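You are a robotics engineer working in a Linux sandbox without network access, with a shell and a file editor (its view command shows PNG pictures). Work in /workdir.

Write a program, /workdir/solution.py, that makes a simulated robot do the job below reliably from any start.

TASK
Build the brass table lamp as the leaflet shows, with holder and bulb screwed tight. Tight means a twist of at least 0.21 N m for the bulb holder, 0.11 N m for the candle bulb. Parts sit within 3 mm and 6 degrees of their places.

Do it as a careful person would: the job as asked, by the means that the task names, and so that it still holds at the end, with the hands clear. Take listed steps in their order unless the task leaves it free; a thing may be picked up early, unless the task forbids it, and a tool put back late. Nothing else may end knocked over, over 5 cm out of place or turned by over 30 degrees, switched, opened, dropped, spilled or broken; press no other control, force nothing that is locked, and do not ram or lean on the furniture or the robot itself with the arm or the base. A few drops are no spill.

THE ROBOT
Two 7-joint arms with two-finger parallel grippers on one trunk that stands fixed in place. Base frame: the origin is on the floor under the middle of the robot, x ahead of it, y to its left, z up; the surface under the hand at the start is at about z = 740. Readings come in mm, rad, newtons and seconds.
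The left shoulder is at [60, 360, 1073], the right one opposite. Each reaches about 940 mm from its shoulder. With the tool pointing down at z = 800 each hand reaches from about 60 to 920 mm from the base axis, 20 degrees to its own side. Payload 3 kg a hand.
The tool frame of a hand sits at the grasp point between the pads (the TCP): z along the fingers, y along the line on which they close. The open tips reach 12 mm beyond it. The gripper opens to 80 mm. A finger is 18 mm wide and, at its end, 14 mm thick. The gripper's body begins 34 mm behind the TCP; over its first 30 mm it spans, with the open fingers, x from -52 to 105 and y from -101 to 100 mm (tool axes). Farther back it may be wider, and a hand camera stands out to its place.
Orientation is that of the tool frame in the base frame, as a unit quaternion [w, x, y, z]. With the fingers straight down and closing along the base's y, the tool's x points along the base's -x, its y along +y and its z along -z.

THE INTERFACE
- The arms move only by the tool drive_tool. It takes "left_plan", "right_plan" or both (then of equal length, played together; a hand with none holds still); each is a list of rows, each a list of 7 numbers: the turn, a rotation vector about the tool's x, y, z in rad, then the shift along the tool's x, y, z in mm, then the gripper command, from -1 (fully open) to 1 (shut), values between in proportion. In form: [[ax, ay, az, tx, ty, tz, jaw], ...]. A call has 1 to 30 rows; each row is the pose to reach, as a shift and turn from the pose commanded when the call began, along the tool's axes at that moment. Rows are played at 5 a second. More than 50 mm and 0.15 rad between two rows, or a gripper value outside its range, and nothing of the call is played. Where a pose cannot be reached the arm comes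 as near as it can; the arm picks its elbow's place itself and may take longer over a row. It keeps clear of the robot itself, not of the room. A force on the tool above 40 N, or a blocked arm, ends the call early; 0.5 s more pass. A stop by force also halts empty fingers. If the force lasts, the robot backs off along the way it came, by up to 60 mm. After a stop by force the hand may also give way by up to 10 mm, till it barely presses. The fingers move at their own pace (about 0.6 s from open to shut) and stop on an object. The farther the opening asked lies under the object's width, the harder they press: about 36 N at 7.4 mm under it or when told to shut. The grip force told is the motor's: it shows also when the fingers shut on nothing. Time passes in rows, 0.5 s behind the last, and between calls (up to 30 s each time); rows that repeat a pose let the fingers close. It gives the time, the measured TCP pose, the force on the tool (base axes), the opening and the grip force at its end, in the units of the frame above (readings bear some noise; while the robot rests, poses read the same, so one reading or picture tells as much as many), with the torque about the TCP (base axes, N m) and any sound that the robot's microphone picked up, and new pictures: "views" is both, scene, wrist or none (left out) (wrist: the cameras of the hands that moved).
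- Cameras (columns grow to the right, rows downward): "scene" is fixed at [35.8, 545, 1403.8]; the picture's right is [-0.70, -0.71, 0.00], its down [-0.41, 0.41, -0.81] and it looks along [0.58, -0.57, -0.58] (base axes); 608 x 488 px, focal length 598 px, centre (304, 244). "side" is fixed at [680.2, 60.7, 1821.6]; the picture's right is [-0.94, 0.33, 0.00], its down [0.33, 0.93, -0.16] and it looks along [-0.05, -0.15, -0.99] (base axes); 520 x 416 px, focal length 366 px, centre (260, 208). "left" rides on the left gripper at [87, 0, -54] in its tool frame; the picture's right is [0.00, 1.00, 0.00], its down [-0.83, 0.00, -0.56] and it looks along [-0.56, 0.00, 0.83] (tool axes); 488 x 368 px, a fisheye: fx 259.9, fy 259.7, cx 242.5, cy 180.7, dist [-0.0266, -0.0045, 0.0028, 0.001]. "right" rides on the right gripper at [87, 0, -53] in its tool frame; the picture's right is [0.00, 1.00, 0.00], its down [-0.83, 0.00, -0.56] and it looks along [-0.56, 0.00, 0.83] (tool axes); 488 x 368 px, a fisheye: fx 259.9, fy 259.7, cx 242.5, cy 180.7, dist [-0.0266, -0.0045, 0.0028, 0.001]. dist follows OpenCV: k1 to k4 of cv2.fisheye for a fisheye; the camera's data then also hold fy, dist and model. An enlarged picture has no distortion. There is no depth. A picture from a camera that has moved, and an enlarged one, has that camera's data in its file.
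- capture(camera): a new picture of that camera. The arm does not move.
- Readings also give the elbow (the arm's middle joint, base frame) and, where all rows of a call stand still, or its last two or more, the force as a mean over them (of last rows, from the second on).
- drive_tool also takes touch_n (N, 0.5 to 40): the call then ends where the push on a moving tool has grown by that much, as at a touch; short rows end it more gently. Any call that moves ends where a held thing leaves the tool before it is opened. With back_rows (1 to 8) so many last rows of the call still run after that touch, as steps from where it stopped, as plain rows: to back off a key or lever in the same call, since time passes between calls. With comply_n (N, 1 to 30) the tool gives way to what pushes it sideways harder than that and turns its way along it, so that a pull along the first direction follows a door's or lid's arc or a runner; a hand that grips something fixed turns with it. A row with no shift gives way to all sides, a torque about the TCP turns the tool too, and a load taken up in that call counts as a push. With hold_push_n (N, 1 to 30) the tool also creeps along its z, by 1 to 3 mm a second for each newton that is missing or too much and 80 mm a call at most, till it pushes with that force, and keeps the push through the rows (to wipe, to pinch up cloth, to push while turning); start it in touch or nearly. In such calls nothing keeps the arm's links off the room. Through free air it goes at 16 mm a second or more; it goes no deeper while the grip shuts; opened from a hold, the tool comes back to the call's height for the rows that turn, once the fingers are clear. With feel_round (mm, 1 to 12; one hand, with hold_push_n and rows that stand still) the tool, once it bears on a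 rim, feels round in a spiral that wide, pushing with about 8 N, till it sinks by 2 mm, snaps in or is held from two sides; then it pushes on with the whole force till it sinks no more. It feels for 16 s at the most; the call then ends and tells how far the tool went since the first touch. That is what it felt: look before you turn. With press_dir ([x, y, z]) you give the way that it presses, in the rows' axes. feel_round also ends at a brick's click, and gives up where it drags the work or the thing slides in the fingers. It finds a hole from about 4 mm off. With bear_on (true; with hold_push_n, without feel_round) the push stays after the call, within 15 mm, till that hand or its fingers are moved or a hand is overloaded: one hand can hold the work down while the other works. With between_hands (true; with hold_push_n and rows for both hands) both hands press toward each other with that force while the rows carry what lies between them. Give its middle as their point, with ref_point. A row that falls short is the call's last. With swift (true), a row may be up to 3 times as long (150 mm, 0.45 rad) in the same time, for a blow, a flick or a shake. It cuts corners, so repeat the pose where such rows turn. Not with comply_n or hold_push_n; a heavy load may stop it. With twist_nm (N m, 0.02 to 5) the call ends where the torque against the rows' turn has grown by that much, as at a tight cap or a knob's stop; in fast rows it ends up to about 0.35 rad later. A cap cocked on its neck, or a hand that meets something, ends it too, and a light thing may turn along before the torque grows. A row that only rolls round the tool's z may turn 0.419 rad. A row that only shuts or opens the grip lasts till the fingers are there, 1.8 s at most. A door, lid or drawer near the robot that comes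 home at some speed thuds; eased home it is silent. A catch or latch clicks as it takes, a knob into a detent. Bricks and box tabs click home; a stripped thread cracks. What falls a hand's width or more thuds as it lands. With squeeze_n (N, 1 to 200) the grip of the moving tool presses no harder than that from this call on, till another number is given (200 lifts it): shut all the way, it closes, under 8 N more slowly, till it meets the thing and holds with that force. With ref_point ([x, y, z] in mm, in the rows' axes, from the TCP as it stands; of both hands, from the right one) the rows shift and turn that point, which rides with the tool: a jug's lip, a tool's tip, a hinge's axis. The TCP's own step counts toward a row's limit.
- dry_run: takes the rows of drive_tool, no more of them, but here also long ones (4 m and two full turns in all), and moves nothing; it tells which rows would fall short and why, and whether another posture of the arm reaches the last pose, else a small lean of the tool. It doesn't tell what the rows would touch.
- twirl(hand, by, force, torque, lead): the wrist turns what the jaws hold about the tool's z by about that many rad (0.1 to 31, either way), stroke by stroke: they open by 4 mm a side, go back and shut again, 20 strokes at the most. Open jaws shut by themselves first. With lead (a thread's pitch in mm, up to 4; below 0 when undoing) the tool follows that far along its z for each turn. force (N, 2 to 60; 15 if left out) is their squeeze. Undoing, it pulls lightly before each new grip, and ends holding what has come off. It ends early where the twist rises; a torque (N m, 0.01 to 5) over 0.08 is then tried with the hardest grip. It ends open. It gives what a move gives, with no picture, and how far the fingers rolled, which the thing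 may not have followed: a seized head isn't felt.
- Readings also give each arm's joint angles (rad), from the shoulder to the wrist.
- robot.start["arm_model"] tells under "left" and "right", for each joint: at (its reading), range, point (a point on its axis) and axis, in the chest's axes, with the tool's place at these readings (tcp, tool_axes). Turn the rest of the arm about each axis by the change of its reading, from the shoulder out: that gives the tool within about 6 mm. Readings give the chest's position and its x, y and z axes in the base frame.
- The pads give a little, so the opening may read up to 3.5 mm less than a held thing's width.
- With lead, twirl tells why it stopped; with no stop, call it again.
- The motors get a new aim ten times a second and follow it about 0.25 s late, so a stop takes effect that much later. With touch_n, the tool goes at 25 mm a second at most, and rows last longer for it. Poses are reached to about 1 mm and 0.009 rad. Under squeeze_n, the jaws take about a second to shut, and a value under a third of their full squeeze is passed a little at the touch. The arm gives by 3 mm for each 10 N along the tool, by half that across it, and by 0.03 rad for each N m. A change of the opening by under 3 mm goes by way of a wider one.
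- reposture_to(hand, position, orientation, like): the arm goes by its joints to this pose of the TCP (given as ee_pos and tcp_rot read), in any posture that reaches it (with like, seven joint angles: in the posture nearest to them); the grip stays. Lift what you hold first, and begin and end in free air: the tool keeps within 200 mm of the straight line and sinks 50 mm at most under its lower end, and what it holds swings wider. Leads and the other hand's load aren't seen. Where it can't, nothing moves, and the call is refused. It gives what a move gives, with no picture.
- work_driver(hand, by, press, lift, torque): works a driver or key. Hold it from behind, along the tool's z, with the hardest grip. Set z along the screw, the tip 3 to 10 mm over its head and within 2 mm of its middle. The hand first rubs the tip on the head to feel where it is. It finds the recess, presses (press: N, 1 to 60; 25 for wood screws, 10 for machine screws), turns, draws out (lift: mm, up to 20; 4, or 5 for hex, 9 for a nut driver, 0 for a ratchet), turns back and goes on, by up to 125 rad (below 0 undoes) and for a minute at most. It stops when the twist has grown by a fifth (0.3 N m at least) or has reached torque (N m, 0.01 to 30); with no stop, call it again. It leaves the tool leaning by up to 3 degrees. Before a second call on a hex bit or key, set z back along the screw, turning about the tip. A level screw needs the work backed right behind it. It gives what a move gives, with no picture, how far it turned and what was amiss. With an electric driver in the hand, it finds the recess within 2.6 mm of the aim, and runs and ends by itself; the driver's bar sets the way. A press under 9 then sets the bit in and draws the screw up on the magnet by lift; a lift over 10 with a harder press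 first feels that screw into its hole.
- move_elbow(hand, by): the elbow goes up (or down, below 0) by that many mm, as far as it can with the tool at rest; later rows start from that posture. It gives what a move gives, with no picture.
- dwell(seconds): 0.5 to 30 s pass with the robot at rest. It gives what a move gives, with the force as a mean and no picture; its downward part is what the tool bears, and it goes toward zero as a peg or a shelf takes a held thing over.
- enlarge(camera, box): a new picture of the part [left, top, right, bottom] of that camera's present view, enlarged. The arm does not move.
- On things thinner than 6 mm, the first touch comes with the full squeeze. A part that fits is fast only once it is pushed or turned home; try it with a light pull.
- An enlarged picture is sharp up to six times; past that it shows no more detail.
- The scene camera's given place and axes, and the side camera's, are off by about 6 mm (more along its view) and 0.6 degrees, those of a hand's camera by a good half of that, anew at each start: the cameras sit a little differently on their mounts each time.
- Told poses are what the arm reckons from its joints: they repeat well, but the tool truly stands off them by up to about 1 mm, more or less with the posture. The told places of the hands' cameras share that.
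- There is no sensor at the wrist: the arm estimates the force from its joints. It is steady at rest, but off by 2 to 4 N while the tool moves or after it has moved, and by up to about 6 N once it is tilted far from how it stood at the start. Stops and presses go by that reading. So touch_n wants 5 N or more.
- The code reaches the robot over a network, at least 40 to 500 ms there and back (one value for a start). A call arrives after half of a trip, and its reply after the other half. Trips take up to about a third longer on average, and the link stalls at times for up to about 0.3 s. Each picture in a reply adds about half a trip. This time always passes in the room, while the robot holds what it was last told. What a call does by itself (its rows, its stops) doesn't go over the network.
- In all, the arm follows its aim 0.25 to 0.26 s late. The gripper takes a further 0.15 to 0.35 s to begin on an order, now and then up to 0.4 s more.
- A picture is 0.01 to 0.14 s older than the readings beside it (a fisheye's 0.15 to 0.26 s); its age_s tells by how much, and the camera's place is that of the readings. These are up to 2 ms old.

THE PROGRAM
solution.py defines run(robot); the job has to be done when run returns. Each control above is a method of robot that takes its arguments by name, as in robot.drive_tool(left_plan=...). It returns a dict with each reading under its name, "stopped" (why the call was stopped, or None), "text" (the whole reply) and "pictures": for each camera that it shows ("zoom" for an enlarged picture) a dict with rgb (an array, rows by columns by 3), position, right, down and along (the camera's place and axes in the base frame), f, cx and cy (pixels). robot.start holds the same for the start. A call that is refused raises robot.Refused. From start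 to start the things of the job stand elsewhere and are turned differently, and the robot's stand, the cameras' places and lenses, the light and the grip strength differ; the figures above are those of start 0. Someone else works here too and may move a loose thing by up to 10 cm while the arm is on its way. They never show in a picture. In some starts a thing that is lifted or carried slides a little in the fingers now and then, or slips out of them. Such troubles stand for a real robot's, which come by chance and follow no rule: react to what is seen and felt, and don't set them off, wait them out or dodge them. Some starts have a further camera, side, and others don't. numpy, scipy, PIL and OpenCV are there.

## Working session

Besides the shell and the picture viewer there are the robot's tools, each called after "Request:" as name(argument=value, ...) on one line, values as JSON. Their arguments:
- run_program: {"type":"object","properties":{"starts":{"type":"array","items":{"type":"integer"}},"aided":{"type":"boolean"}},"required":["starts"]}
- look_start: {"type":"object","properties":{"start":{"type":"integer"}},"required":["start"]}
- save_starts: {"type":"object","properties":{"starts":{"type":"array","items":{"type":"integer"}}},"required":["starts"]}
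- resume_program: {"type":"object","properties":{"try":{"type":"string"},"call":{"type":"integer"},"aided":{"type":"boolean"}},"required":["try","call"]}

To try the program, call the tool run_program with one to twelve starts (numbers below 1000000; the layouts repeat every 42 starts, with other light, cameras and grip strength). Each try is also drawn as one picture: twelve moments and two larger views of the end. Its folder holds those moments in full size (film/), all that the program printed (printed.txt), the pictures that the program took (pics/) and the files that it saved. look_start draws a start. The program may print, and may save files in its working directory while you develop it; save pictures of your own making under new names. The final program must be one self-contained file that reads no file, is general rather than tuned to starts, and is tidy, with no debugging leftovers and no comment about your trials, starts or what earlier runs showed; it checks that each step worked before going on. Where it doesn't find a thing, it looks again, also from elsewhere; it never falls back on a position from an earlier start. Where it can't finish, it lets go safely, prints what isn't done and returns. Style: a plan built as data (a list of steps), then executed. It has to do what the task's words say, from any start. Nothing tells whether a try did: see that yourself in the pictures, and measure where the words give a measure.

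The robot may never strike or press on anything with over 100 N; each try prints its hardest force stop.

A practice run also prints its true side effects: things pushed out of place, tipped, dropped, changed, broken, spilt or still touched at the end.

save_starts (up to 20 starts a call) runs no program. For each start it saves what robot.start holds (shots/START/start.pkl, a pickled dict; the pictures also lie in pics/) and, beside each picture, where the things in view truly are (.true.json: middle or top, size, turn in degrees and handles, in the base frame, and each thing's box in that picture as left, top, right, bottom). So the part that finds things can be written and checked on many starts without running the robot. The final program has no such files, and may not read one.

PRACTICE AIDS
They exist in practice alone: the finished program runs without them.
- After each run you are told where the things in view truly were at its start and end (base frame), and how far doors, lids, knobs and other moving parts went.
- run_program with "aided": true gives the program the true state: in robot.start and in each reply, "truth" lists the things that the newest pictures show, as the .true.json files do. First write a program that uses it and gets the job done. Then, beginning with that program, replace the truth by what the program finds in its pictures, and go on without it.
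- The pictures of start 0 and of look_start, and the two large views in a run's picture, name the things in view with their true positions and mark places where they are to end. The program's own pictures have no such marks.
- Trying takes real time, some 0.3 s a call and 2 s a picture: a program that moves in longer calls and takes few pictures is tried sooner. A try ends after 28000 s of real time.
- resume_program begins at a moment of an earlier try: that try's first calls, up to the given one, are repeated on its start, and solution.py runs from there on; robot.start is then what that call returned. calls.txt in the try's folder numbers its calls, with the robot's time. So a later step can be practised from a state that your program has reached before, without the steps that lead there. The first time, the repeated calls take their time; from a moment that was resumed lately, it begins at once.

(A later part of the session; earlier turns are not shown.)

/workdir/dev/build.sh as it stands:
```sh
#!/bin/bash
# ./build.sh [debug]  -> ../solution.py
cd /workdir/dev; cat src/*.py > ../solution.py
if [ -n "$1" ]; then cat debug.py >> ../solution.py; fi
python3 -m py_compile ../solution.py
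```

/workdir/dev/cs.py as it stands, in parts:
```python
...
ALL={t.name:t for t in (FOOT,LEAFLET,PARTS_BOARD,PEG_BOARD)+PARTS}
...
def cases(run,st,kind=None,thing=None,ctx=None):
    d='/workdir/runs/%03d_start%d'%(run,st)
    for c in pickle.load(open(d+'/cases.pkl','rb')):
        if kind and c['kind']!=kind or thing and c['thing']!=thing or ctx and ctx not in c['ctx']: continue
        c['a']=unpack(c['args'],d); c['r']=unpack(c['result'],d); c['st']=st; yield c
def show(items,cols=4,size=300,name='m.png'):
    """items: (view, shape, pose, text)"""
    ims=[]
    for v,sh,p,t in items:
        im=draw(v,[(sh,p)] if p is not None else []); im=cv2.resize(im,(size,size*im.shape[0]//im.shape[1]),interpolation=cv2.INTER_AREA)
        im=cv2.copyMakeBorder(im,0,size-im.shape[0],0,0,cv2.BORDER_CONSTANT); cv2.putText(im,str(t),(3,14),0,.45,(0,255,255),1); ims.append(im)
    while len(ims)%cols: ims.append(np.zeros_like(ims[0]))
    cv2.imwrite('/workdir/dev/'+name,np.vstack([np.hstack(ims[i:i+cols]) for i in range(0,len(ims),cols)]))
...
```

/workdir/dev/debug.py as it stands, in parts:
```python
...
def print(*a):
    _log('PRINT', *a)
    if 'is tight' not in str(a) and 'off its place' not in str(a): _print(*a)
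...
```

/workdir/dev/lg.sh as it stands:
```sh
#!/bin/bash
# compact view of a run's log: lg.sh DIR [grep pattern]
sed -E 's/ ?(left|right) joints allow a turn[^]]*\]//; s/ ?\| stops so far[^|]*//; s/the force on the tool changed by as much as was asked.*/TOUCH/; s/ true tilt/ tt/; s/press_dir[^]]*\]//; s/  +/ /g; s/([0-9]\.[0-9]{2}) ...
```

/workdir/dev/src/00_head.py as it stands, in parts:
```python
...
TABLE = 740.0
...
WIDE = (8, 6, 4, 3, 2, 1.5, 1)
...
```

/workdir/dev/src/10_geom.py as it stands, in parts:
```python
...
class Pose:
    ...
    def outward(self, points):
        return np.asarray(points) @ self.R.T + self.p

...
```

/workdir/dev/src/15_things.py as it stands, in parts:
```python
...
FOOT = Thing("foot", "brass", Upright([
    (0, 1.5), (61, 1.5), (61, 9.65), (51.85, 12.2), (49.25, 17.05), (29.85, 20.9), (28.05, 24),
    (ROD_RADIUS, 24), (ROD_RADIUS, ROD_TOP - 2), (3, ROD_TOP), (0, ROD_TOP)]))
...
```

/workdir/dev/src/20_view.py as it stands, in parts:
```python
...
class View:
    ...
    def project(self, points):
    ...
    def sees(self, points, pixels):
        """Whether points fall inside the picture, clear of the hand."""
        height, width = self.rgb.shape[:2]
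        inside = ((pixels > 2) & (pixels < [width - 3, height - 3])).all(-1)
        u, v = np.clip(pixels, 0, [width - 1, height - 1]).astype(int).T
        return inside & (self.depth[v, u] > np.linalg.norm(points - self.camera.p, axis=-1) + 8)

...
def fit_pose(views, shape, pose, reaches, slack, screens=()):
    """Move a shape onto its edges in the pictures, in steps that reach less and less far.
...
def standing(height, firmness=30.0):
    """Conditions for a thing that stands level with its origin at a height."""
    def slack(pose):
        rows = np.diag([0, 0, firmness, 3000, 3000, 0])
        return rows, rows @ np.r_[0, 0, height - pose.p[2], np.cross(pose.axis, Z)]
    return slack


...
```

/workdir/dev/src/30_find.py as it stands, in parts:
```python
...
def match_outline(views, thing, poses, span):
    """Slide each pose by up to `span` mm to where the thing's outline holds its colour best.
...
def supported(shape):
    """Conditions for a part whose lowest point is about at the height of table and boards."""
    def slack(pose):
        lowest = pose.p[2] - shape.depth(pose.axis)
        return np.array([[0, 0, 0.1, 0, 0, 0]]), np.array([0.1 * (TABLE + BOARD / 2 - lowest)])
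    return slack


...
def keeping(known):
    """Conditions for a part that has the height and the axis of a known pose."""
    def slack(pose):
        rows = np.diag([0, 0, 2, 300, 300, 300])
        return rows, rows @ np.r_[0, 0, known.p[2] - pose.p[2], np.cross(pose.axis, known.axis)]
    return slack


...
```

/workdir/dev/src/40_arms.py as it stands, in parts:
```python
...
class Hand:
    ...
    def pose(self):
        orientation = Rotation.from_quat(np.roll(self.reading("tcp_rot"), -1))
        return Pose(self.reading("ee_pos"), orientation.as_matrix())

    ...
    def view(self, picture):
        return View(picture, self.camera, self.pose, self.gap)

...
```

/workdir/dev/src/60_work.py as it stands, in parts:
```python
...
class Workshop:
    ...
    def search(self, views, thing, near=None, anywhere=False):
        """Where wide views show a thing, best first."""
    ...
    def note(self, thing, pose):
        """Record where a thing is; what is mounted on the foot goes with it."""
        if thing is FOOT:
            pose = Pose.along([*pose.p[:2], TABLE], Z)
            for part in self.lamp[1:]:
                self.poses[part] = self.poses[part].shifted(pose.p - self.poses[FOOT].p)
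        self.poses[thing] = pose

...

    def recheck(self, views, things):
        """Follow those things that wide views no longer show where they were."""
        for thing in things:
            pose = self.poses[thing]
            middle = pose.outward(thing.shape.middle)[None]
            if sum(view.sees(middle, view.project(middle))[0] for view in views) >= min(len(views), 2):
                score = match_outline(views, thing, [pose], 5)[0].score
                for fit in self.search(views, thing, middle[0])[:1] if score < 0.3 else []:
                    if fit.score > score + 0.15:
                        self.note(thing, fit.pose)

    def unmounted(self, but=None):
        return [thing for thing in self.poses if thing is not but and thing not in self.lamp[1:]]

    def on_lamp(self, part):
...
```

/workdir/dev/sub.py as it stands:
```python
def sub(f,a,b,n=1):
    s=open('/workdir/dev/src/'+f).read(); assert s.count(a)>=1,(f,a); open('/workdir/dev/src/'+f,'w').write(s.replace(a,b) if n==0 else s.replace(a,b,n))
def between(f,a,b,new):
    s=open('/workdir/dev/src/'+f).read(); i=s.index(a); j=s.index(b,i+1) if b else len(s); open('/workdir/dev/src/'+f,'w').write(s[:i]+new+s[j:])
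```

Request:
run_program(starts=[8,21,23,27,29,30,33,34,35,38,40], aided=true)

```text
start 8: the program ran to its end; ended at 1551 s after 797 calls; force stops 0; side effects: none; picture: runs/025_start8/film.png
truly, at the start (base frame, mm): lamp foot middle [498.0, 152.0, 821.0], turned 21.0 degrees; lamp collar middle [636.0, 522.0, 751.0], turned -20.0 degrees; fluted column middle [371.0, 287.0, 768.0], turned 76.0 degrees; china bead middle [445.0, 269.0, 753.0], turned -8.0 degrees; wooden sleeve middle [768.0, 162.0, 750.0], turned -4.0 degrees; brass cup middle [699.0, 145.0, 747.0], turned 87.0 degrees; glass chimney middle [535.0, -252.0, 796.0], turned 65.0 degrees; pleated shade middle [728.0, -181.0, 794.0], turned 174.0 degrees; bulb holder middle [673.0, 73.0, 760.0], turned -98.0 degrees; candle bulb middle [466.0, -178.0, 775.0], turned 108.0 degrees; parts board middle [640.0, -65.0, 754.0], turned -90.0 degrees; peg board middle [600.0, 350.0, 751.0], turned -90.0 degrees
truly, at the end (base frame, mm): lamp foot middle [498.0, 152.0, 821.0], turned 21.0 degrees; lamp collar middle [498.0, 152.0, 775.0], turned -70.0 degrees; fluted column middle [498.0, 151.0, 814.0], turned 16.0 degrees; china bead middle [498.0, 152.0, 855.0], turned -163.0 degrees; wooden sleeve middle [498.0, 152.0, 878.0], turned -71.0 degrees; brass cup middle [498.0, 152.0, 895.0], turned 71.0 degrees; glass chimney middle [535.0, -252.0, 796.0], turned 65.0 degrees; pleated shade middle [728.0, -181.0, 794.0], turned 174.0 degrees; bulb holder middle [673.0, 73.0, 760.0], turned -98.0 degrees; candle bulb middle [466.0, -178.0, 775.0], turned 108.0 degrees; peg board middle [600.0, 350.0, 751.0], turned -90.0 degrees
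UPSET cup flip true tilt 0
UPSET bead flip true tilt 180
UPSET sleeve flip true tilt 90
collar True
column True
bead True
sleeve True
cup True

start 21: the program ran to its end; ended at 1140 s after 527 calls; force stops 0; side effects: none; picture: runs/025_start21/film.png
truly, at the start (base frame, mm): lamp foot middle [464.0, 48.0, 821.0], turned -3.0 degrees; lamp collar middle [685.0, 229.0, 751.0], turned -117.0 degrees; fluted column middle [568.0, 227.0, 778.0], turned -112.0 degrees; china bead middle [345.0, 80.0, 753.0], turned 165.0 degrees; wooden sleeve middle [684.0, 114.0, 750.0], turned 94.0 degrees; brass cup middle [350.0, -125.0, 747.0], turned 116.0 degrees; glass chimney middle [596.0, 58.0, 796.0], turned 12.0 degrees; pleated shade middle [706.0, -263.0, 793.0], turned 98.0 degrees; bulb holder middle [710.0, -131.0, 770.0], turned 166.0 degrees; candle bulb middle [688.0, -35.0, 775.0], turned -65.0 degrees; parts board middle [597.0, -159.0, 754.0], turned -93.0 degrees; peg board middle [550.0, 254.0, 751.0], turned -90.0 degrees; leaflet middle [868.0, 148.0, 873.0], turned -95.0 degrees
truly, at the end (base frame, mm): lamp foot middle [464.0, 48.0, 821.0], turned -5.0 degrees; lamp collar middle [464.0, 48.0, 775.0], turned -153.0 degrees; fluted column middle [464.0, 47.0, 814.0], turned -134.0 degrees; china bead middle [464.0, 47.0, 855.0], turned 153.0 degrees; wooden sleeve middle [464.0, 48.0, 878.0], turned 129.0 degrees; brass cup middle [464.0, 47.0, 895.0], turned 133.0 degrees; glass chimney middle [464.0, 48.0, 948.0], turned -18.0 degrees; pleated shade middle [465.0, 47.0, 981.0], turned 86.0 degrees; bulb holder middle [464.0, 48.0, 912.0], turned 175.0 degrees; candle bulb middle [464.0, 48.0, 951.0], turned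 -46.0 degrees; peg board middle [550.0, 254.0, 751.0], turned -90.0 degrees
The lamp is built.

start 23: the program ran to its end; ended at 1155 s after 551 calls; force stops 0; side effects: none; picture: runs/025_start23/film.png
truly, at the start (base frame, mm): lamp foot middle [660.0, -96.0, 821.0], turned -111.0 degrees; lamp collar middle [688.0, 247.0, 751.0], turned 102.0 degrees; fluted column middle [397.0, 80.0, 768.0], turned 126.0 degrees; china bead middle [457.0, 6.0, 753.0], turned -172.0 degrees; wooden sleeve middle [489.0, 73.0, 750.0], turned -170.0 degrees; brass cup middle [499.0, -146.0, 747.0], turned 46.0 degrees; glass chimney middle [454.0, -232.0, 796.0], turned 168.0 degrees; pleated shade middle [703.0, -400.0, 797.0], turned 32.0 degrees; bulb holder middle [422.0, -413.0, 760.0], turned 108.0 degrees; candle bulb middle [715.0, -263.0, 785.0], turned -177.0 degrees; parts board middle [653.0, -321.0, 754.0], turned -87.0 degrees; peg board middle [600.0, 100.0, 751.0], turned -90.0 degrees
truly, at the end (base frame, mm): lamp foot middle [660.0, -96.0, 821.0], turned -113.0 degrees; lamp collar middle [660.0, -95.0, 775.0], turned 77.0 degrees; fluted column middle [660.0, -95.0, 814.0], turned 82.0 degrees; china bead middle [661.0, -96.0, 855.0], turned 157.0 degrees; wooden sleeve middle [660.0, -97.0, 878.0], turned -144.0 degrees; brass cup middle [660.0, -95.0, 895.0], turned 6.0 degrees; glass chimney middle [661.0, -96.0, 948.0], turned 170.0 degrees; pleated shade middle [660.0, -96.0, 981.0], turned 47.0 degrees; bulb holder middle [660.0, -96.0, 912.0], turned 97.0 degrees; candle bulb middle [660.0, -96.0, 951.0], turned -171.0 degrees
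Set the shade on the chimney: the foot is not where it was.
The lamp is built.

start 27: the program ran to its end; ended at 1391 s after 628 calls; force stops 0; side effects: none; picture: runs/025_start27/film.png
truly, at the start (base frame, mm): lamp foot middle [667.0, 52.0, 821.0], turned -81.0 degrees; lamp collar middle [801.0, 257.0, 751.0], turned -23.0 degrees; fluted column middle [658.0, 306.0, 778.0], turned -63.0 degrees; china bead middle [530.0, 102.0, 753.0], turned 71.0 degrees; wooden sleeve middle [456.0, 209.0, 750.0], turned 37.0 degrees; brass cup middle [450.0, 4.0, 747.0], turned -162.0 degrees; glass chimney middle [792.0, 117.0, 796.0], turned -15.0 degrees; pleated shade middle [718.0, -156.0, 797.0], turned -128.0 degrees; bulb holder middle [405.0, -114.0, 760.0], turned 31.0 degrees; candle bulb middle [553.0, -275.0, 775.0], turned 172.0 degrees; parts board middle [690.0, -165.0, 754.0], turned -90.0 degrees; peg board middle [650.0, 250.0, 751.0], turned -90.0 degrees
truly, at the end (base frame, mm): lamp foot middle [667.0, 52.0, 821.0], turned -81.0 degrees; lamp collar middle [667.0, 52.0, 775.0], turned -61.0 degrees; fluted column middle [667.0, 53.0, 814.0], turned -94.0 degrees; china bead middle [667.0, 52.0, 855.0], turned 33.0 degrees; wooden sleeve middle [668.0, 52.0, 878.0], turned 31.0 degrees; brass cup middle [667.0, 52.0, 895.0], turned -155.0 degrees; glass chimney middle [667.0, 52.0, 948.0], turned 16.0 degrees; pleated shade middle [666.0, 51.0, 981.0], turned -108.0 degrees; bulb holder middle [667.0, 52.0, 912.0], turned 22.0 degrees
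Slide the collar onto the rod: the collar has slipped from the fingers.
Slide the bead on: the bead is not where it was.
The lamp is built.

start 29: the program ran to its end; ended at 1071 s after 540 calls; force stops 0; side effects: none; picture: runs/025_start29/film.png
truly, at the start (base frame, mm): lamp foot middle [394.0, -62.0, 821.0], turned 179.0 degrees; lamp collar middle [344.0, 206.0, 751.0], turned -14.0 degrees; fluted column middle [748.0, 141.0, 768.0], turned -153.0 degrees; china bead middle [543.0, -37.0, 753.0], turned -98.0 degrees; wooden sleeve middle [425.0, 90.0, 750.0], turned 36.0 degrees; brass cup middle [387.0, -376.0, 747.0], turned 133.0 degrees; glass chimney middle [400.0, -215.0, 796.0], turned 87.0 degrees; pleated shade middle [662.0, -398.0, 797.0], turned -130.0 degrees; bulb holder middle [606.0, -105.0, 760.0], turned 114.0 degrees; candle bulb middle [522.0, -323.0, 785.0], turned -110.0 degrees; peg board middle [550.0, 150.0, 751.0], turned -90.0 degrees; parts board middle [606.0, -292.0, 754.0], turned -89.0 degrees; leaflet middle [888.0, -133.0, 873.0], turned -85.0 degrees
truly, at the end (base frame, mm): lamp foot middle [393.0, -62.0, 821.0], turned 179.0 degrees; lamp collar middle [394.0, -62.0, 775.0], turned -45.0 degrees; fluted column middle [394.0, -62.0, 814.0], turned 162.0 degrees; china bead middle [394.0, -62.0, 855.0], turned -108.0 degrees; wooden sleeve middle [394.0, -62.0, 878.0], turned 13.0 degrees; brass cup middle [394.0, -62.0, 895.0], turned 173.0 degrees; glass chimney middle [394.0, -62.0, 948.0], turned 97.0 degrees; pleated shade middle [394.0, -61.0, 981.0], turned -90.0 degrees; bulb holder middle [393.0, -62.0, 912.0], turned -87.0 degrees; candle bulb middle [393.0, -62.0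, 951.0], turned -81.0 degrees; parts board middle [606.0, -292.0, 754.0], turned -89.0 degrees
The lamp is built.

start 30: the program ran to its end; ended at 1290 s after 589 calls; force stops 0; side effects: none; picture: runs/025_start30/film.png
truly, at the start (base frame, mm): lamp foot middle [583.0, -52.0, 821.0], turned -87.0 degrees; lamp collar middle [724.0, 312.0, 751.0], turned 114.0 degrees; fluted column middle [743.0, 163.0, 778.0], turned 170.0 degrees; china bead middle [769.0, 29.0, 753.0], turned 108.0 degrees; wooden sleeve middle [584.0, 204.0, 750.0], turned -102.0 degrees; brass cup middle [521.0, -385.0, 747.0], turned 77.0 degrees; glass chimney middle [495.0, -169.0, 796.0], turned -158.0 degrees; pleated shade middle [783.0, -385.0, 794.0], turned 43.0 degrees; bulb holder middle [689.0, -3.0, 760.0], turned -52.0 degrees; candle bulb middle [722.0, -88.0, 775.0], turned -149.0 degrees; parts board middle [746.0, -247.0, 754.0], turned -89.0 degrees; peg board middle [700.0, 150.0, 751.0], turned -90.0 degrees
truly, at the end (base frame, mm): lamp foot middle [584.0, -50.0, 821.0], turned -91.0 degrees; lamp collar middle [584.0, -50.0, 775.0], turned 73.0 degrees; fluted column middle [584.0, -51.0, 814.0], turned 143.0 degrees; china bead middle [584.0, -50.0, 855.0], turned 144.0 degrees; wooden sleeve middle [584.0, -51.0, 878.0], turned -137.0 degrees; brass cup middle [583.0, -50.0, 895.0], turned 113.0 degrees; glass chimney middle [583.0, -51.0, 948.0], turned -148.0 degrees; pleated shade middle [584.0, -50.0, 981.0], turned 32.0 degrees; bulb holder middle [584.0, -50.0, 912.0], turned -78.0 degrees; candle bulb middle [584.0, -50.0, 951.0], turned 167.0 degrees
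Slide the column on, narrow end up: the column is not where it was.
The lamp is built.

start 33: the program ran to its end; ended at 1364 s after 635 calls; force stops 0; side effects: none; picture: runs/025_start33/film.png
truly, at the start (base frame, mm): lamp foot middle [560.0, 3.0, 821.0], turned 118.0 degrees; lamp collar middle [798.0, 216.0, 751.0], turned 42.0 degrees; fluted column middle [814.0, 96.0, 768.0], turned -8.0 degrees; china bead middle [452.0, 213.0, 753.0], turned -51.0 degrees; wooden sleeve middle [767.0, 111.0, 750.0], turned -100.0 degrees; brass cup middle [723.0, 11.0, 747.0], turned -136.0 degrees; glass chimney middle [493.0, -177.0, 796.0], turned 134.0 degrees; pleated shade middle [812.0, -346.0, 793.0], turned -54.0 degrees; bulb holder middle [696.0, -98.0, 760.0], turned -8.0 degrees; candle bulb middle [617.0, -370.0, 775.0], turned -115.0 degrees; peg board middle [650.0, 200.0, 751.0], turned -90.0 degrees; parts board middle [699.0, -249.0, 754.0], turned -92.0 degrees; leaflet middle [957.0, 36.0, 873.0], turned -93.0 degrees
truly, at the end (base frame, mm): lamp foot middle [560.0, 2.0, 821.0], turned 116.0 degrees; lamp collar middle [560.0, 2.0, 775.0], turned -3.0 degrees; fluted column middle [560.0, 2.0, 814.0], turned -70.0 degrees; china bead middle [560.0, 2.0, 855.0], turned -64.0 degrees; wooden sleeve middle [560.0, 2.0, 878.0], turned -122.0 degrees; brass cup middle [560.0, 2.0, 895.0], turned -153.0 degrees; glass chimney middle [559.0, 2.0, 948.0], turned 141.0 degrees; pleated shade middle [560.0, 3.0, 981.0], turned 52.0 degrees; bulb holder middle [560.0, 2.0, 912.0], turned -171.0 degrees
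Slide the collar onto the rod: the collar has slipped from the fingers.
Stand the chimney in the cup: the chimney has slipped from the fingers.
The lamp is built.

start 34: the program ran to its end; ended at 1047 s after 513 calls; force stops 0; side effects: none; picture: runs/025_start34/film.png
truly, at the start (base frame, mm): lamp foot middle [636.0, -57.0, 821.0], turned -84.0 degrees; lamp collar middle [826.0, 189.0, 751.0], turned -91.0 degrees; fluted column middle [732.0, 173.0, 768.0], turned 116.0 degrees; china bead middle [626.0, 145.0, 763.0], turned -10.0 degrees; wooden sleeve middle [486.0, -1.0, 750.0], turned 70.0 degrees; brass cup middle [483.0, -99.0, 747.0], turned 141.0 degrees; glass chimney middle [640.0, -186.0, 806.0], turned 117.0 degrees; pleated shade middle [789.0, -366.0, 794.0], turned 55.0 degrees; bulb holder middle [751.0, -49.0, 760.0], turned -123.0 degrees; candle bulb middle [621.0, -411.0, 775.0], turned -162.0 degrees; peg board middle [602.0, 163.0, 751.0], turned -90.0 degrees; parts board middle [690.0, -265.0, 754.0], turned -90.0 degrees
truly, at the end (base frame, mm): lamp foot middle [636.0, -57.0, 821.0], turned -85.0 degrees; lamp collar middle [636.0, -56.0, 775.0], turned -132.0 degrees; fluted column middle [636.0, -56.0, 814.0], turned 94.0 degrees; china bead middle [636.0, -57.0, 855.0], turned -9.0 degrees; wooden sleeve middle [636.0, -56.0, 878.0], turned 57.0 degrees; brass cup middle [636.0, -58.0, 895.0], turned 139.0 degrees; glass chimney middle [636.0, -57.0, 948.0], turned 137.0 degrees; pleated shade middle [636.0, -57.0, 981.0], turned 27.0 degrees; bulb holder middle [636.0, -57.0, 912.0], turned -128.0 degrees; candle bulb middle [636.0, -57.0, 951.0], turned -123.0 degrees
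The lamp is built.

start 35: the program ran to its end; ended at 1261 s after 629 calls; force stops 0; side effects: none; picture: runs/025_start35/film.png
truly, at the start (base frame, mm): lamp foot middle [706.0, 65.0, 821.0], turned -10.0 degrees; lamp collar middle [745.0, 230.0, 751.0], turned 168.0 degrees; fluted column middle [455.0, 355.0, 768.0], turned -178.0 degrees; china bead middle [679.0, 375.0, 753.0], turned -40.0 degrees; wooden sleeve middle [510.0, 124.0, 750.0], turned -115.0 degrees; brass cup middle [799.0, -210.0, 754.0], turned -50.0 degrees; glass chimney middle [496.0, -10.0, 796.0], turned 134.0 degrees; pleated shade middle [670.0, -227.0, 797.0], turned -178.0 degrees; bulb holder middle [380.0, -16.0, 760.0], turned -41.0 degrees; candle bulb middle [483.0, -200.0, 775.0], turned -30.0 degrees; parts board middle [657.0, -171.0, 754.0], turned -90.0 degrees; peg board middle [600.0, 250.0, 751.0], turned -90.0 degrees
truly, at the end (base frame, mm): lamp foot middle [706.0, 68.0, 821.0], turned -16.0 degrees; lamp collar middle [706.0, 68.0, 775.0], turned 134.0 degrees; fluted column middle [706.0, 68.0, 814.0], turned 166.0 degrees; china bead middle [706.0, 68.0, 855.0], turned -67.0 degrees; wooden sleeve middle [706.0, 68.0, 878.0], turned -112.0 degrees; brass cup middle [706.0, 68.0, 895.0], turned -98.0 degrees; glass chimney middle [707.0, 68.0, 948.0], turned 163.0 degrees; pleated shade middle [706.0, 68.0, 981.0], turned 162.0 degrees; bulb holder middle [706.0, 68.0, 912.0], turned -2.0 degrees; candle bulb middle [706.0, 68.0, 951.0], turned -22.0 degrees
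Slide the sleeve on: the sleeve is not where it was.
The lamp is built.

start 38: the program ran to its end; ended at 1207 s after 563 calls; force stops 0; side effects: none; picture: runs/025_start38/film.png
truly, at the start (base frame, mm): lamp foot middle [412.0, 24.0, 821.0], turned -30.0 degrees; lamp collar middle [758.0, 170.0, 751.0], turned -157.0 degrees; fluted column middle [483.0, 272.0, 768.0], turned -95.0 degrees; china bead middle [786.0, 277.0, 753.0], turned 163.0 degrees; wooden sleeve middle [462.0, -143.0, 750.0], turned 55.0 degrees; brass cup middle [667.0, -28.0, 747.0], turned 98.0 degrees; glass chimney middle [521.0, -234.0, 806.0], turned -62.0 degrees; pleated shade middle [700.0, -387.0, 795.0], turned 99.0 degrees; bulb holder middle [451.0, -334.0, 760.0], turned -51.0 degrees; candle bulb middle [754.0, -192.0, 785.0], turned 95.0 degrees; peg board middle [600.0, 150.0, 751.0], turned -90.0 degrees; parts board middle [633.0, -267.0, 754.0], turned -90.0 degrees; leaflet middle [943.0, -11.0, 873.0], turned -80.0 degrees
truly, at the end (base frame, mm): lamp foot middle [411.0, 25.0, 821.0], turned -33.0 degrees; lamp collar middle [411.0, 26.0, 775.0], turned 163.0 degrees; fluted column middle [411.0, 25.0, 814.0], turned -117.0 degrees; china bead middle [412.0, 26.0, 855.0], turned 120.0 degrees; wooden sleeve middle [411.0, 26.0, 878.0], turned 74.0 degrees; brass cup middle [411.0, 26.0, 895.0], turned 122.0 degrees; glass chimney middle [411.0, 25.0, 948.0], turned -22.0 degrees; pleated shade middle [412.0, 26.0, 981.0], turned 112.0 degrees; bulb holder middle [411.0, 25.0, 912.0], turned -34.0 degrees; candle bulb middle [411.0, 25.0, 951.0], turned 135.0 degrees
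Slide the cup on, open side up: the cup has slipped from the fingers.
The lamp is built.

start 40: the program ran to its end; ended at 1043 s after 511 calls; force stops 0; side effects: none; picture: runs/025_start40/film.png
truly, at the start (base frame, mm): lamp foot middle [692.0, 7.0, 821.0], turned 157.0 degrees; lamp collar middle [400.0, 76.0, 751.0], turned -109.0 degrees; fluted column middle [721.0, 241.0, 753.0], turned 89.0 degrees; china bead middle [540.0, 282.0, 763.0], turned -33.0 degrees; wooden sleeve middle [763.0, 148.0, 750.0], turned 139.0 degrees; brass cup middle [424.0, -254.0, 757.0], turned 31.0 degrees; glass chimney middle [450.0, -35.0, 796.0], turned -61.0 degrees; pleated shade middle [565.0, -174.0, 797.0], turned -177.0 degrees; bulb holder middle [540.0, 2.0, 760.0], turned -15.0 degrees; candle bulb middle [535.0, -365.0, 775.0], turned -17.0 degrees; parts board middle [545.0, -213.0, 754.0], turned -86.0 degrees; peg board middle [600.0, 200.0, 751.0], turned -90.0 degrees; leaflet middle [904.0, 123.0, 873.0], turned -90.0 degrees
truly, at the end (base frame, mm): lamp foot middle [692.0, 7.0, 821.0], turned 156.0 degrees; lamp collar middle [691.0, 7.0, 775.0], turned -113.0 degrees; fluted column middle [691.0, 8.0, 814.0], turned -38.0 degrees; china bead middle [692.0, 7.0, 855.0], turned -66.0 degrees; wooden sleeve middle [691.0, 8.0, 878.0], turned 77.0 degrees; brass cup middle [692.0, 7.0, 895.0], turned 20.0 degrees; glass chimney middle [691.0, 7.0, 948.0], turned -51.0 degrees; pleated shade middle [692.0, 7.0, 981.0], turned -167.0 degrees; bulb holder middle [692.0, 7.0, 912.0], turned -162.0 degrees; candle bulb middle [692.0, 7.0, 951.0], turned 21.0 degrees
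The lamp is built.
```

```bash
cd /workdir; for s in 21 23 27 29 30 33 34 35 38 40; do echo -n "$s: "; grep -o "tight at [0-9.]*" runs/025_start$s/log.txt | tr '\n' ' '; echo -n " feel: $(grep -c feel_round runs/025_start$s/log.txt) dry: $(grep -c '   dry' runs/025_start$s/log.txt) "; tail -1 runs/025_start$s/log.txt; done; dev/lg.sh runs/025_start23 . 150 | grep -B32 "PRINT Set the shade" | cut -c1-150 | grep -v "sightings\|match_outline" | (head -8; echo ...; tail -8); for s in 27 30 35; do dev/lg.sh runs/025_start$s . 150 | grep -B3 "not where it was"; done
```

```text
21: tight at 0.49 tight at 0.42  feel: 0 dry: 0  527 1140.3 end cpu 146
23: tight at 0.46 tight at 0.40  feel: 0 dry: 0  551 1154.5 end cpu 140
27: tight at 0.44 tight at 0.34  feel: 0 dry: 0  628 1390.8 end cpu 164
29: tight at 0.50 tight at 0.52  feel: 0 dry: 0  540 1071.4 end cpu 152
30: tight at 0.47 tight at 0.47  feel: 0 dry: 0  589 1289.4 end cpu 176
33: tight at 0.50 tight at 0.40  feel: 0 dry: 0  635 1364.3 end cpu 160
34: tight at 0.52 tight at 0.42  feel: 0 dry: 0  513 1046.8 end cpu 137
35: tight at 0.36 tight at 0.36  feel: 0 dry: 0  629 1261.0 end cpu 147
38: tight at 0.51 tight at 0.40  feel: 0 dry: 0  563 1207.0 end cpu 142
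40: tight at 0.59 tight at 0.42  feel: 1 dry: 0  511 1042.8 end cpu 136
 497 1046.9 grasp shade 
 498 1046.9 pick 1.7s right [ 703. -399.5 839.2] yaw 40 lean 0 held [ 0. 0. 42.] [0. 0.] open 30 gaps [ 4.3 20. 20. ]
 501 1059.7 fit_pose 0.1s score 0.62 shade at [ 702.7 -399.4 797.1] tilt 0.0 | err [-0.3 0.6 0.1] tt 0
 502 1061.3 sink 
 503 1063.4 sunk [ 702.7 -398.9 839.3] True short 0.1 F [-0.3 -0.2 -0.7]
 507 1067.9 measure_foot right 
 511 1075.2 fit_pose 0.2s score 0.05 foot at [ 677.5 -129.6 820.5] tilt 0.0 | err [ 17.5 -33.6 -0.5] tt 0
 511 1075.2 fit_pose 0.2s score 0.02 foot at [ 683.3 -133.4 820.5] tilt 0.0 | err [ 23.3 -37.4 -0.5] tt 0
...
 219 444.7 grasp bead 
 220 444.7 pick 0.5s left [530.3 101.9 758.3] yaw -70 lean 0 held [0. 0. 6.] [0. 0.] open 50 gaps [ 6.3 7.2 20. ]
 223 463.5 fit_pose 0.1s score 0.04 bead at [530.6 102.5 752.4] tilt 0.0 | err [ -5.4 -78.5 -0.6] tt 0
 223 463.5 PRINT Slide the bead on: the bead is not where it was.
 134 256.9 grasp column 
 135 256.9 pick 0.8s left [742.6 162.4 798.6] yaw -60 lean 0 held [ 0. 0. 21.] [0. 0.] open 41 gaps [ 7. 20. 20.]
 138 269.1 fit_pose 0.1s score 0.04 column at [741.3 165.2 777.6] tilt 0.0 | err [68.3 -3.8 -0.4] tt 0
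 138 269.1 PRINT Slide the column on, narrow end up: the column is not where it was.
 222 403.9 grasp sleeve 
 223 403.9 pick 0.6s left [510.3 123.8 757.7] yaw -70 lean 0 held [0. 0. 8.] [0. 0.] open 36 gaps [ 5.7 7.1 20. ]
 226 420.1 fit_pose 0.1s score 0.02 sleeve at [512.5 127.4 749.7] tilt 0.0 | err [-91.5 2.4 -0.3] tt 0
 226 420.1 PRINT Slide the sleeve on: the sleeve is not where it was.
```

```bash
cd /workdir; dev/lg.sh runs/025_start23 . 150 | awk '/ 507 /{f=1} f' | awk '/score 0.0/{c++; if(c>4) next} {print}' | head -30; ls runs/025_start23/pics | grep -E '^(50[5-9]|51[0-2])'; cat dev/cs.py
```

```text
 507 1067.9 measure_foot right 
 511 1075.2 fit_pose 0.2s score 0.05 foot at [ 677.5 -129.6 820.5] tilt 0.0 | err [ 17.5 -33.6 -0.5] tt 0
 511 1075.2 fit_pose 0.2s score 0.02 foot at [ 683.3 -133.4 820.5] tilt 0.0 | err [ 23.3 -37.4 -0.5] tt 0
 511 1075.2 fit_pose 0.2s score 0.02 foot at [ 681.1 -124.5 820.5] tilt 0.0 | err [ 21.1 -28.5 -0.5] tt 0
 511 1075.2 fit_pose 0.2s score 0.04 foot at [ 672.8 -123.3 820.5] tilt 0.0 | err [ 12.8 -27.3 -0.5] tt 0
 511 1075.2 survey
 520 1098.8 unwind
 521 1100.1 unwound right [ 380.5 -440.1 1100.1] [-13. -41. -1. 152. -1. 69. -14.]
 529 1111.9 sightings 1.3s score 0.38 foot at [659.4 -97.1 819. ] tilt 0.0 | err [-0.6 -1.1 -2. ] tt 0
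 529 1111.9 recheck 
 529 1111.9 PRINT Set the shade on the chimney: the foot is not where it was.
 529 1111.9 back_off
 530 1116.9 unwind
 531 1117.9 unwound left [ 380. 440.5 1099.5] [-13. -41. -1. 152. -1. 70. -14.]
 532 1117.9 measure_foot right 
 535 1122.9 fit_pose 0.2s score 0.34 foot at [660.7 -94.3 820.5] tilt 0.0 | err [ 0.7 1.7 -0.5] tt 0
 536 1126.1 measure_grip right
 537 1126.1 fit_held 0.3s score 0.69 shade at [ 655.4 -102. 1070.3] tilt 12.8 | err [0.4 1. 0.3] tt 13
 537 1126.1 held [ 7.4 0.5 43. ] axis deg [-12.6 -0.9] gap 16.0 j [ 9. 19. 18. 88. -6. 74. -32.]
 540 1131.9 sink 
 541 1136.2 drive_tool {'touch_n': 6} [658.5, -97.5, 1024.5] F [-1.0, 1.2, 1.0] gap 16.0 stopped in row 18 (right hand): TOUCH
 541 1136.2 sunk [ 658.5 -97.5 1024.5] True short 2.9 F [-1. 1.2 1. ]
 541 1136.2 let_go right
 543 1139.4 inspect Set the shade on the chimney
 549 1147.5 fit_pose 0.4s score 0.61 foot at [660. -94.7 820.5] tilt 0.0 | err [ 0. 1.3 -0.5] tt 0
 549 1147.5 fit_pose 0.1s score 0.62 foot at [660. -94.8 821. ] tilt 0.0 | err [0. 1.2 0. ] tt 0
 549 1147.5 fit_mounted 0.2s score 0.65 shade at [659.5 -95.8 981.1] tilt 0.0 | err [-0.5 0.2 0.1] tt 0
 549 1147.5 do Take the hands away
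 549 1147.5 back_off
 550 1153.3 unwind
507_zoom.json
507_zoom.png
# load the cases of a debug run
from dv import *
ALL={t.name:t for t in (FOOT,LEAFLET,PARTS_BOARD,PEG_BOARD)+PARTS}
@functools.cache
def picmap(d):
    ns=[int(l.split()[0]) for l in open(d+'/calls.txt') if l.split()[-1] in('capture','enlarge')]
    fs=sorted((f for f in glob.glob(d+'/pics/*.png') if '/000_' not in f),key=lambda f:int(os.path.basename(f).split('_')[0]))
    assert len(ns)==len(fs),(len(ns),len(fs)); return dict(zip(ns,fs))
def unpack(x,d):
    k,v=x
    if k=='View':
        f=[picmap(d)[v['n']]]
        pic=dict(v['pic'],rgb=cv2.imread(f[0])[:,:,::-1].copy())
        w=View(pic,Camera(Pose(*v['mount']),v['grey']),Pose(*v['tool']),v['gap']); w.hand=v['hand']; w.n=v['n']; w.file=f[0]; return w
    if k=='Pose': return Pose(*v)
    if k=='Fit': return Fit(Pose(*v[:2]),v[2])
    if k=='Thing': return ALL[v]
    if k=='Shape': return ALL[v].shape
    if k=='List': return [unpack(y,d) for y in v]
    return v
def cases(run,st,kind=None,thing=None,ctx=None):
    d='/workdir/runs/%03d_start%d'%(run,st)
    for c in pickle.load(open(d+'/cases.pkl','rb')):
        if kind and c['kind']!=kind or thing and c['thing']!=thing or ctx and ctx not in c['ctx']: continue
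        c['a']=unpack(c['args'],d); c['r']=unpack(c['result'],d); c['st']=st; yield c
def show(items,cols=4,size=300,name='m.png'):
    """items: (view, shape, pose, text)"""
    ims=[]
    for v,sh,p,t in items:
        im=draw(v,[(sh,p)] if p is not None else []); im=cv2.resize(im,(size,size*im.shape[0]//im.shape[1]),interpolation=cv2.INTER_AREA)
        im=cv2.copyMakeBorder(im,0,size-im.shape[0],0,0,cv2.BORDER_CONSTANT); cv2.putText(im,str(t),(3,14),0,.45,(0,255,255),1); ims.append(im)
    while len(ims)%cols: ims.append(np.zeros_like(ims[0]))
    cv2.imwrite('/workdir/dev/'+name,np.vstack([np.hstack(ims[i:i+cols]) for i in range(0,len(ims),cols)]))
R19=(0,2,3,4,5,9,16,18,22,25,32,36)
```

```bash
cd /workdir/dev; export OMP_NUM_THREADS=1; cat > t41.py <<'E'
from cs import *
items=[];seen=set()
for c in cases(25,23,'fit_pose','foot','measure_foot'):
    v=c['a'][0][0]
    if c['n'] in seen: continue
    seen.add(c['n']); print(c['n'],c['a'][2].p,c['r'].pose.p,c['r'].score)
    if c['n']>470: items.append((v,FOOT.shape,c['a'][2],c['n']))
show(items,cols=len(items),size=400)
# scores of all first foot fits in measure_foot
for run,sts in ((25,(21,23,27,29,30,33,34,35,38,40)),):
  for st in sts:
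    out=[];seen=set()
    for c in cases(run,st,'fit_pose','foot','measure_foot'):
        if c['n'] in seen: continue
        seen.add(c['n']); out.append('%.2f/%.1f'%(c['r'].score,np.linalg.norm(c['r'].pose.p[:2]-c['truth']['centre'][:2])))
    print(st,*out)
E
python3 t41.py
```

```text
101 [659.52 -96.36 740.  ] [659.45 -96.43 740.  ] 0.6065521745178925
147 [659.48 -96.17 740.  ] [660.17 -95.34 740.  ] 0.6561480743287363
197 [659.65 -95.87 740.  ] [659.93 -95.66 740.  ] 0.6377467687463547
245 [659.64 -95.69 740.  ] [659.8  -95.38 740.  ] 0.6711519424728161
289 [659.53 -95.64 740.  ] [660.07 -95.55 740.  ] 0.6495788371741178
335 [659.54 -95.48 740.  ] [659.94 -95.47 740.  ] 0.6955298737147616
402 [659.65 -96.03 740.  ] [659.99 -96.13 740.  ] 0.7034660219792381
470 [659.88 -94.75 740.  ] [660.55 -94.69 740.  ] 0.7180425246026564
511 [ 679.79 -134.21  740.  ] [ 677.52 -129.6   740.  ] 0.046964967306887574
535 [659.43 -97.07 740.  ] [660.66 -94.3  740.  ] 0.34337309332829113
21 0.61/0.8 0.60/0.6 0.51/0.9 0.60/0.6 0.56/0.9 0.58/0.8 0.60/1.1 0.70/0.7 0.54/1.1
23 0.61/0.7 0.66/0.7 0.64/0.3 0.67/0.7 0.65/0.5 0.70/0.5 0.70/0.9 0.72/1.4 0.05/37.9 0.34/1.8
27 0.65/0.7 0.62/0.8 0.59/0.7 0.61/0.8 0.62/0.4 0.65/0.4 0.66/0.7 0.68/0.7 0.55/1.4
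29 0.64/1.2 0.61/0.7 0.62/0.1 0.60/1.1 0.62/0.2 0.63/0.7 0.66/1.0 0.67/0.9 0.63/1.2
30 0.66/0.7 0.64/0.9 0.62/1.0 0.63/0.7 0.64/0.6 0.68/0.2 0.65/0.3 0.68/0.8 0.62/0.2
33 0.64/0.1 0.63/0.2 0.63/0.4 0.63/0.1 0.63/0.5 0.67/0.6 0.66/0.8 0.67/0.5 0.60/1.0
34 0.66/0.7 0.65/1.0 0.65/0.9 0.67/1.0 0.68/1.1 0.65/1.3 0.67/1.1 0.69/1.3 0.55/0.2
35 0.62/0.6 0.59/0.5 0.64/0.7 0.64/0.7 0.58/0.2 0.62/0.5 0.66/0.6 0.66/0.6 0.52/1.0
38 0.64/0.4 0.61/0.4 0.57/0.4 0.56/0.1 0.58/0.1 0.62/0.3 0.62/0.6 0.64/0.7 0.60/0.4
40 0.61/0.8 0.51/1.3 0.59/0.5 0.60/0.3 0.63/0.6 0.63/0.5 0.67/0.7 0.65/0.9 0.57/0.8
```

View /workdir/dev/m.png

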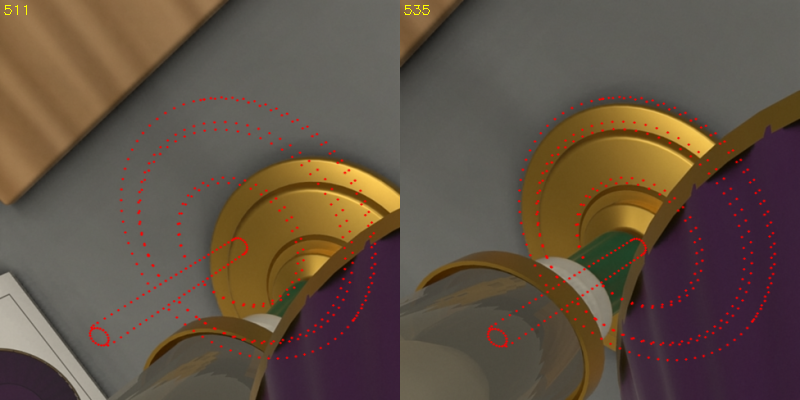

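```bash
cd /workdir; dev/lg.sh runs/025_start23 . 150 | grep -E "^ 49[67] " ; cd dev; export OMP_NUM_THREADS=1; cat > t42.py <<'E'
from cs import *
import collections
# all rechecks in which a thing seemed gone: was it followed, rightly or wrongly?
for run,sts in ((21,(7,14,28,5,16,11,24,39,41,20)),(25,(21,23,27,29,30,33,34,35,38,40))):
  for st in sts:
    last=None
    for c in cases(run,st,ctx='recheck'):
        if c['kind']=='match_outline': last=c
        elif c['kind']=='sightings' and c['r'] and c['truth']:
            th=ALL[c['thing']]; old=last['a'][2][0]; s0=last['r'][0].score; f=c['r'][0]
            e=lambda p:np.linalg.norm(p.outward(th.shape.middle)[:2]-c['truth']['centre'][:2])
            if f.score>s0+.15 and f.score>.1:
                views=c['a'][0]; sl=standing(TABLE) if not th.holds else supported(th.shape)
                es=[fit_pose(views,th.shape,p,WIDE,sl).score for p in (old,f.pose)]
                print(st,c['n'],th.name,len(views),'colour %.2f->%.2f err %.0f->%.0f edges %.2f->%.2f'%(s0,f.score,e(old),e(f.pose),*es))
E
python3 t42.py
```

```text
 497 1046.9 identify 3.5s score 0.68 shade at [ 703. -399.5 797.2] tilt 0.0 | err [-0. 0.5 0.2] tt 0
 497 1046.9 recheck 
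 497 1046.9 match_outline 0.2s score 0.13 foot at [664.5 -99.3 820.5] tilt 0.0 | err [ 4.5 -3.3 -0.5] tt 0
 497 1046.9 sightings 0.2s score 0.30 foot at [ 679.8 -134.2 819. ] tilt 0.0 | err [ 19.8 -38.2 -2. ] tt 0
 497 1046.9 grasp shade 
24 191 leaflet 3 colour 0.10->0.51 err 2->30 edges 0.55->0.07
39 447 leaflet 3 colour 0.12->0.49 err 1->60 edges 0.51->0.04
23 497 foot 3 colour 0.13->0.30 err 1->43 edges 0.38->0.05
29 304 bulb 3 colour 0.24->0.41 err 2->67 edges 0.49->0.25
33 352 foot 3 colour 0.28->0.51 err 0->143 edges 0.54->0.05
40 222 leaflet 3 colour 0.00->0.42 err 2->105 edges 0.65->0.05
```

```bash
cd /workdir/dev; export OMP_NUM_THREADS=1; cat > /tmp/e.py <<'E'
import sys; sys.path.insert(0,'/workdir/dev')
from sub import *
between('60_work.py','    def recheck(self','    def unmounted(','''    def recheck(self, views, things):
        """Follow those things that wide views show better elsewhere, both by colour and by edges."""
        def edges(thing, pose):
            return fit_pose(views, thing.shape, pose, WIDE, keeping(pose)).score

        for thing in things:
            pose, middle = self.poses[thing], self.middle(thing)[None]
            if sum(view.sees(middle, view.project(middle))[0] for view in views) >= min(len(views), 2):
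                score = match_outline(views, thing, [pose], 5)[0].score
                for fit in self.search(views, thing, middle[0])[:1] if score < 0.3 else []:
                    if fit.score > score + 0.15 and edges(thing, fit.pose) > edges(thing, pose):
                        self.note(thing, fit.pose)

''')
E
python3 /tmp/e.py; sed -i 's/es=\[fit_pose(views,th.shape,p,WIDE,sl)/es=[fit_pose(views,th.shape,p,WIDE,keeping(p))/' t42.py; python3 t42.py; grep -c . ../runs/025_start33/log.txt; ./lg.sh ../runs/025_start33 . 150 | grep -E "^ 35[2-9] | 36[0-9] " | head -14
```

```text
24 191 leaflet 3 colour 0.10->0.51 err 2->30 edges 0.56->0.07
39 447 leaflet 3 colour 0.12->0.49 err 1->60 edges 0.52->0.04
23 497 foot 3 colour 0.13->0.30 err 1->43 edges 0.39->0.07
29 304 bulb 3 colour 0.24->0.41 err 2->67 edges 0.47->0.17
33 352 foot 3 colour 0.28->0.51 err 0->143 edges 0.54->0.05
40 222 leaflet 3 colour 0.00->0.42 err 2->105 edges 0.66->0.04
387
 352 667.4 identify 14.0s score 0.67 bulb holder at [695.6 -98.9 759.5] tilt 0.0 | err [-0.4 -0.9 -0.5] tt 0
 352 667.4 recheck 
 352 667.4 match_outline 0.3s score 0.28 foot at [560. 3.1 820.5] tilt 0.0 | err [-0. 0.1 -0.5] tt 0
 352 667.4 sightings 0.2s score 0.51 foot at [602. 139.6 819. ] tilt 0.0 | err [ 42. 136.6 -2. ] tt 0
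 352 667.4 grasp bulb holder 
 353 667.4 pick 0.5s right [695.6 -98.9 772.5] yaw 70 lean 0 held [ 0. 0. 13.] [0. 0.] open 44 gaps [ 7. 19.9 20. ]
 356 689.1 fit_pose 0.2s score 0.55 bulb holder at [695.4 -99.1 759.5] tilt 0.0 | err [-0.6 -1.1 -0.5] tt 0
 357 691.1 sink 
 358 693.3 sunk [695.4 -98.9 772.9] True short 0.4 F [ 0.1 -1.2 0.3]
 362 698.0 measure_foot right 
 365 702.4 fit_pose 0.2s score 0.67 foot at [559.8 2.4 820.5] tilt 0.0 | err [-0.2 -0.6 -0.5] tt 0
 366 704.8 measure_grip right
 367 704.8 fit_held 0.3s score 0.73 bulb holder at [559.6 3.3 943.2] tilt 0.4 | err [ 0.6 -0.7 0.2] tt 1
 367 704.8 held [-0.3 0.1 13. ] axis deg [ 0. -0.3] gap 28.9 j [ -3. 25. 43. 110. -21. 53. -30.]
```

```bash
cd /workdir/dev; ./build.sh debug
```

```text
(no output)
```

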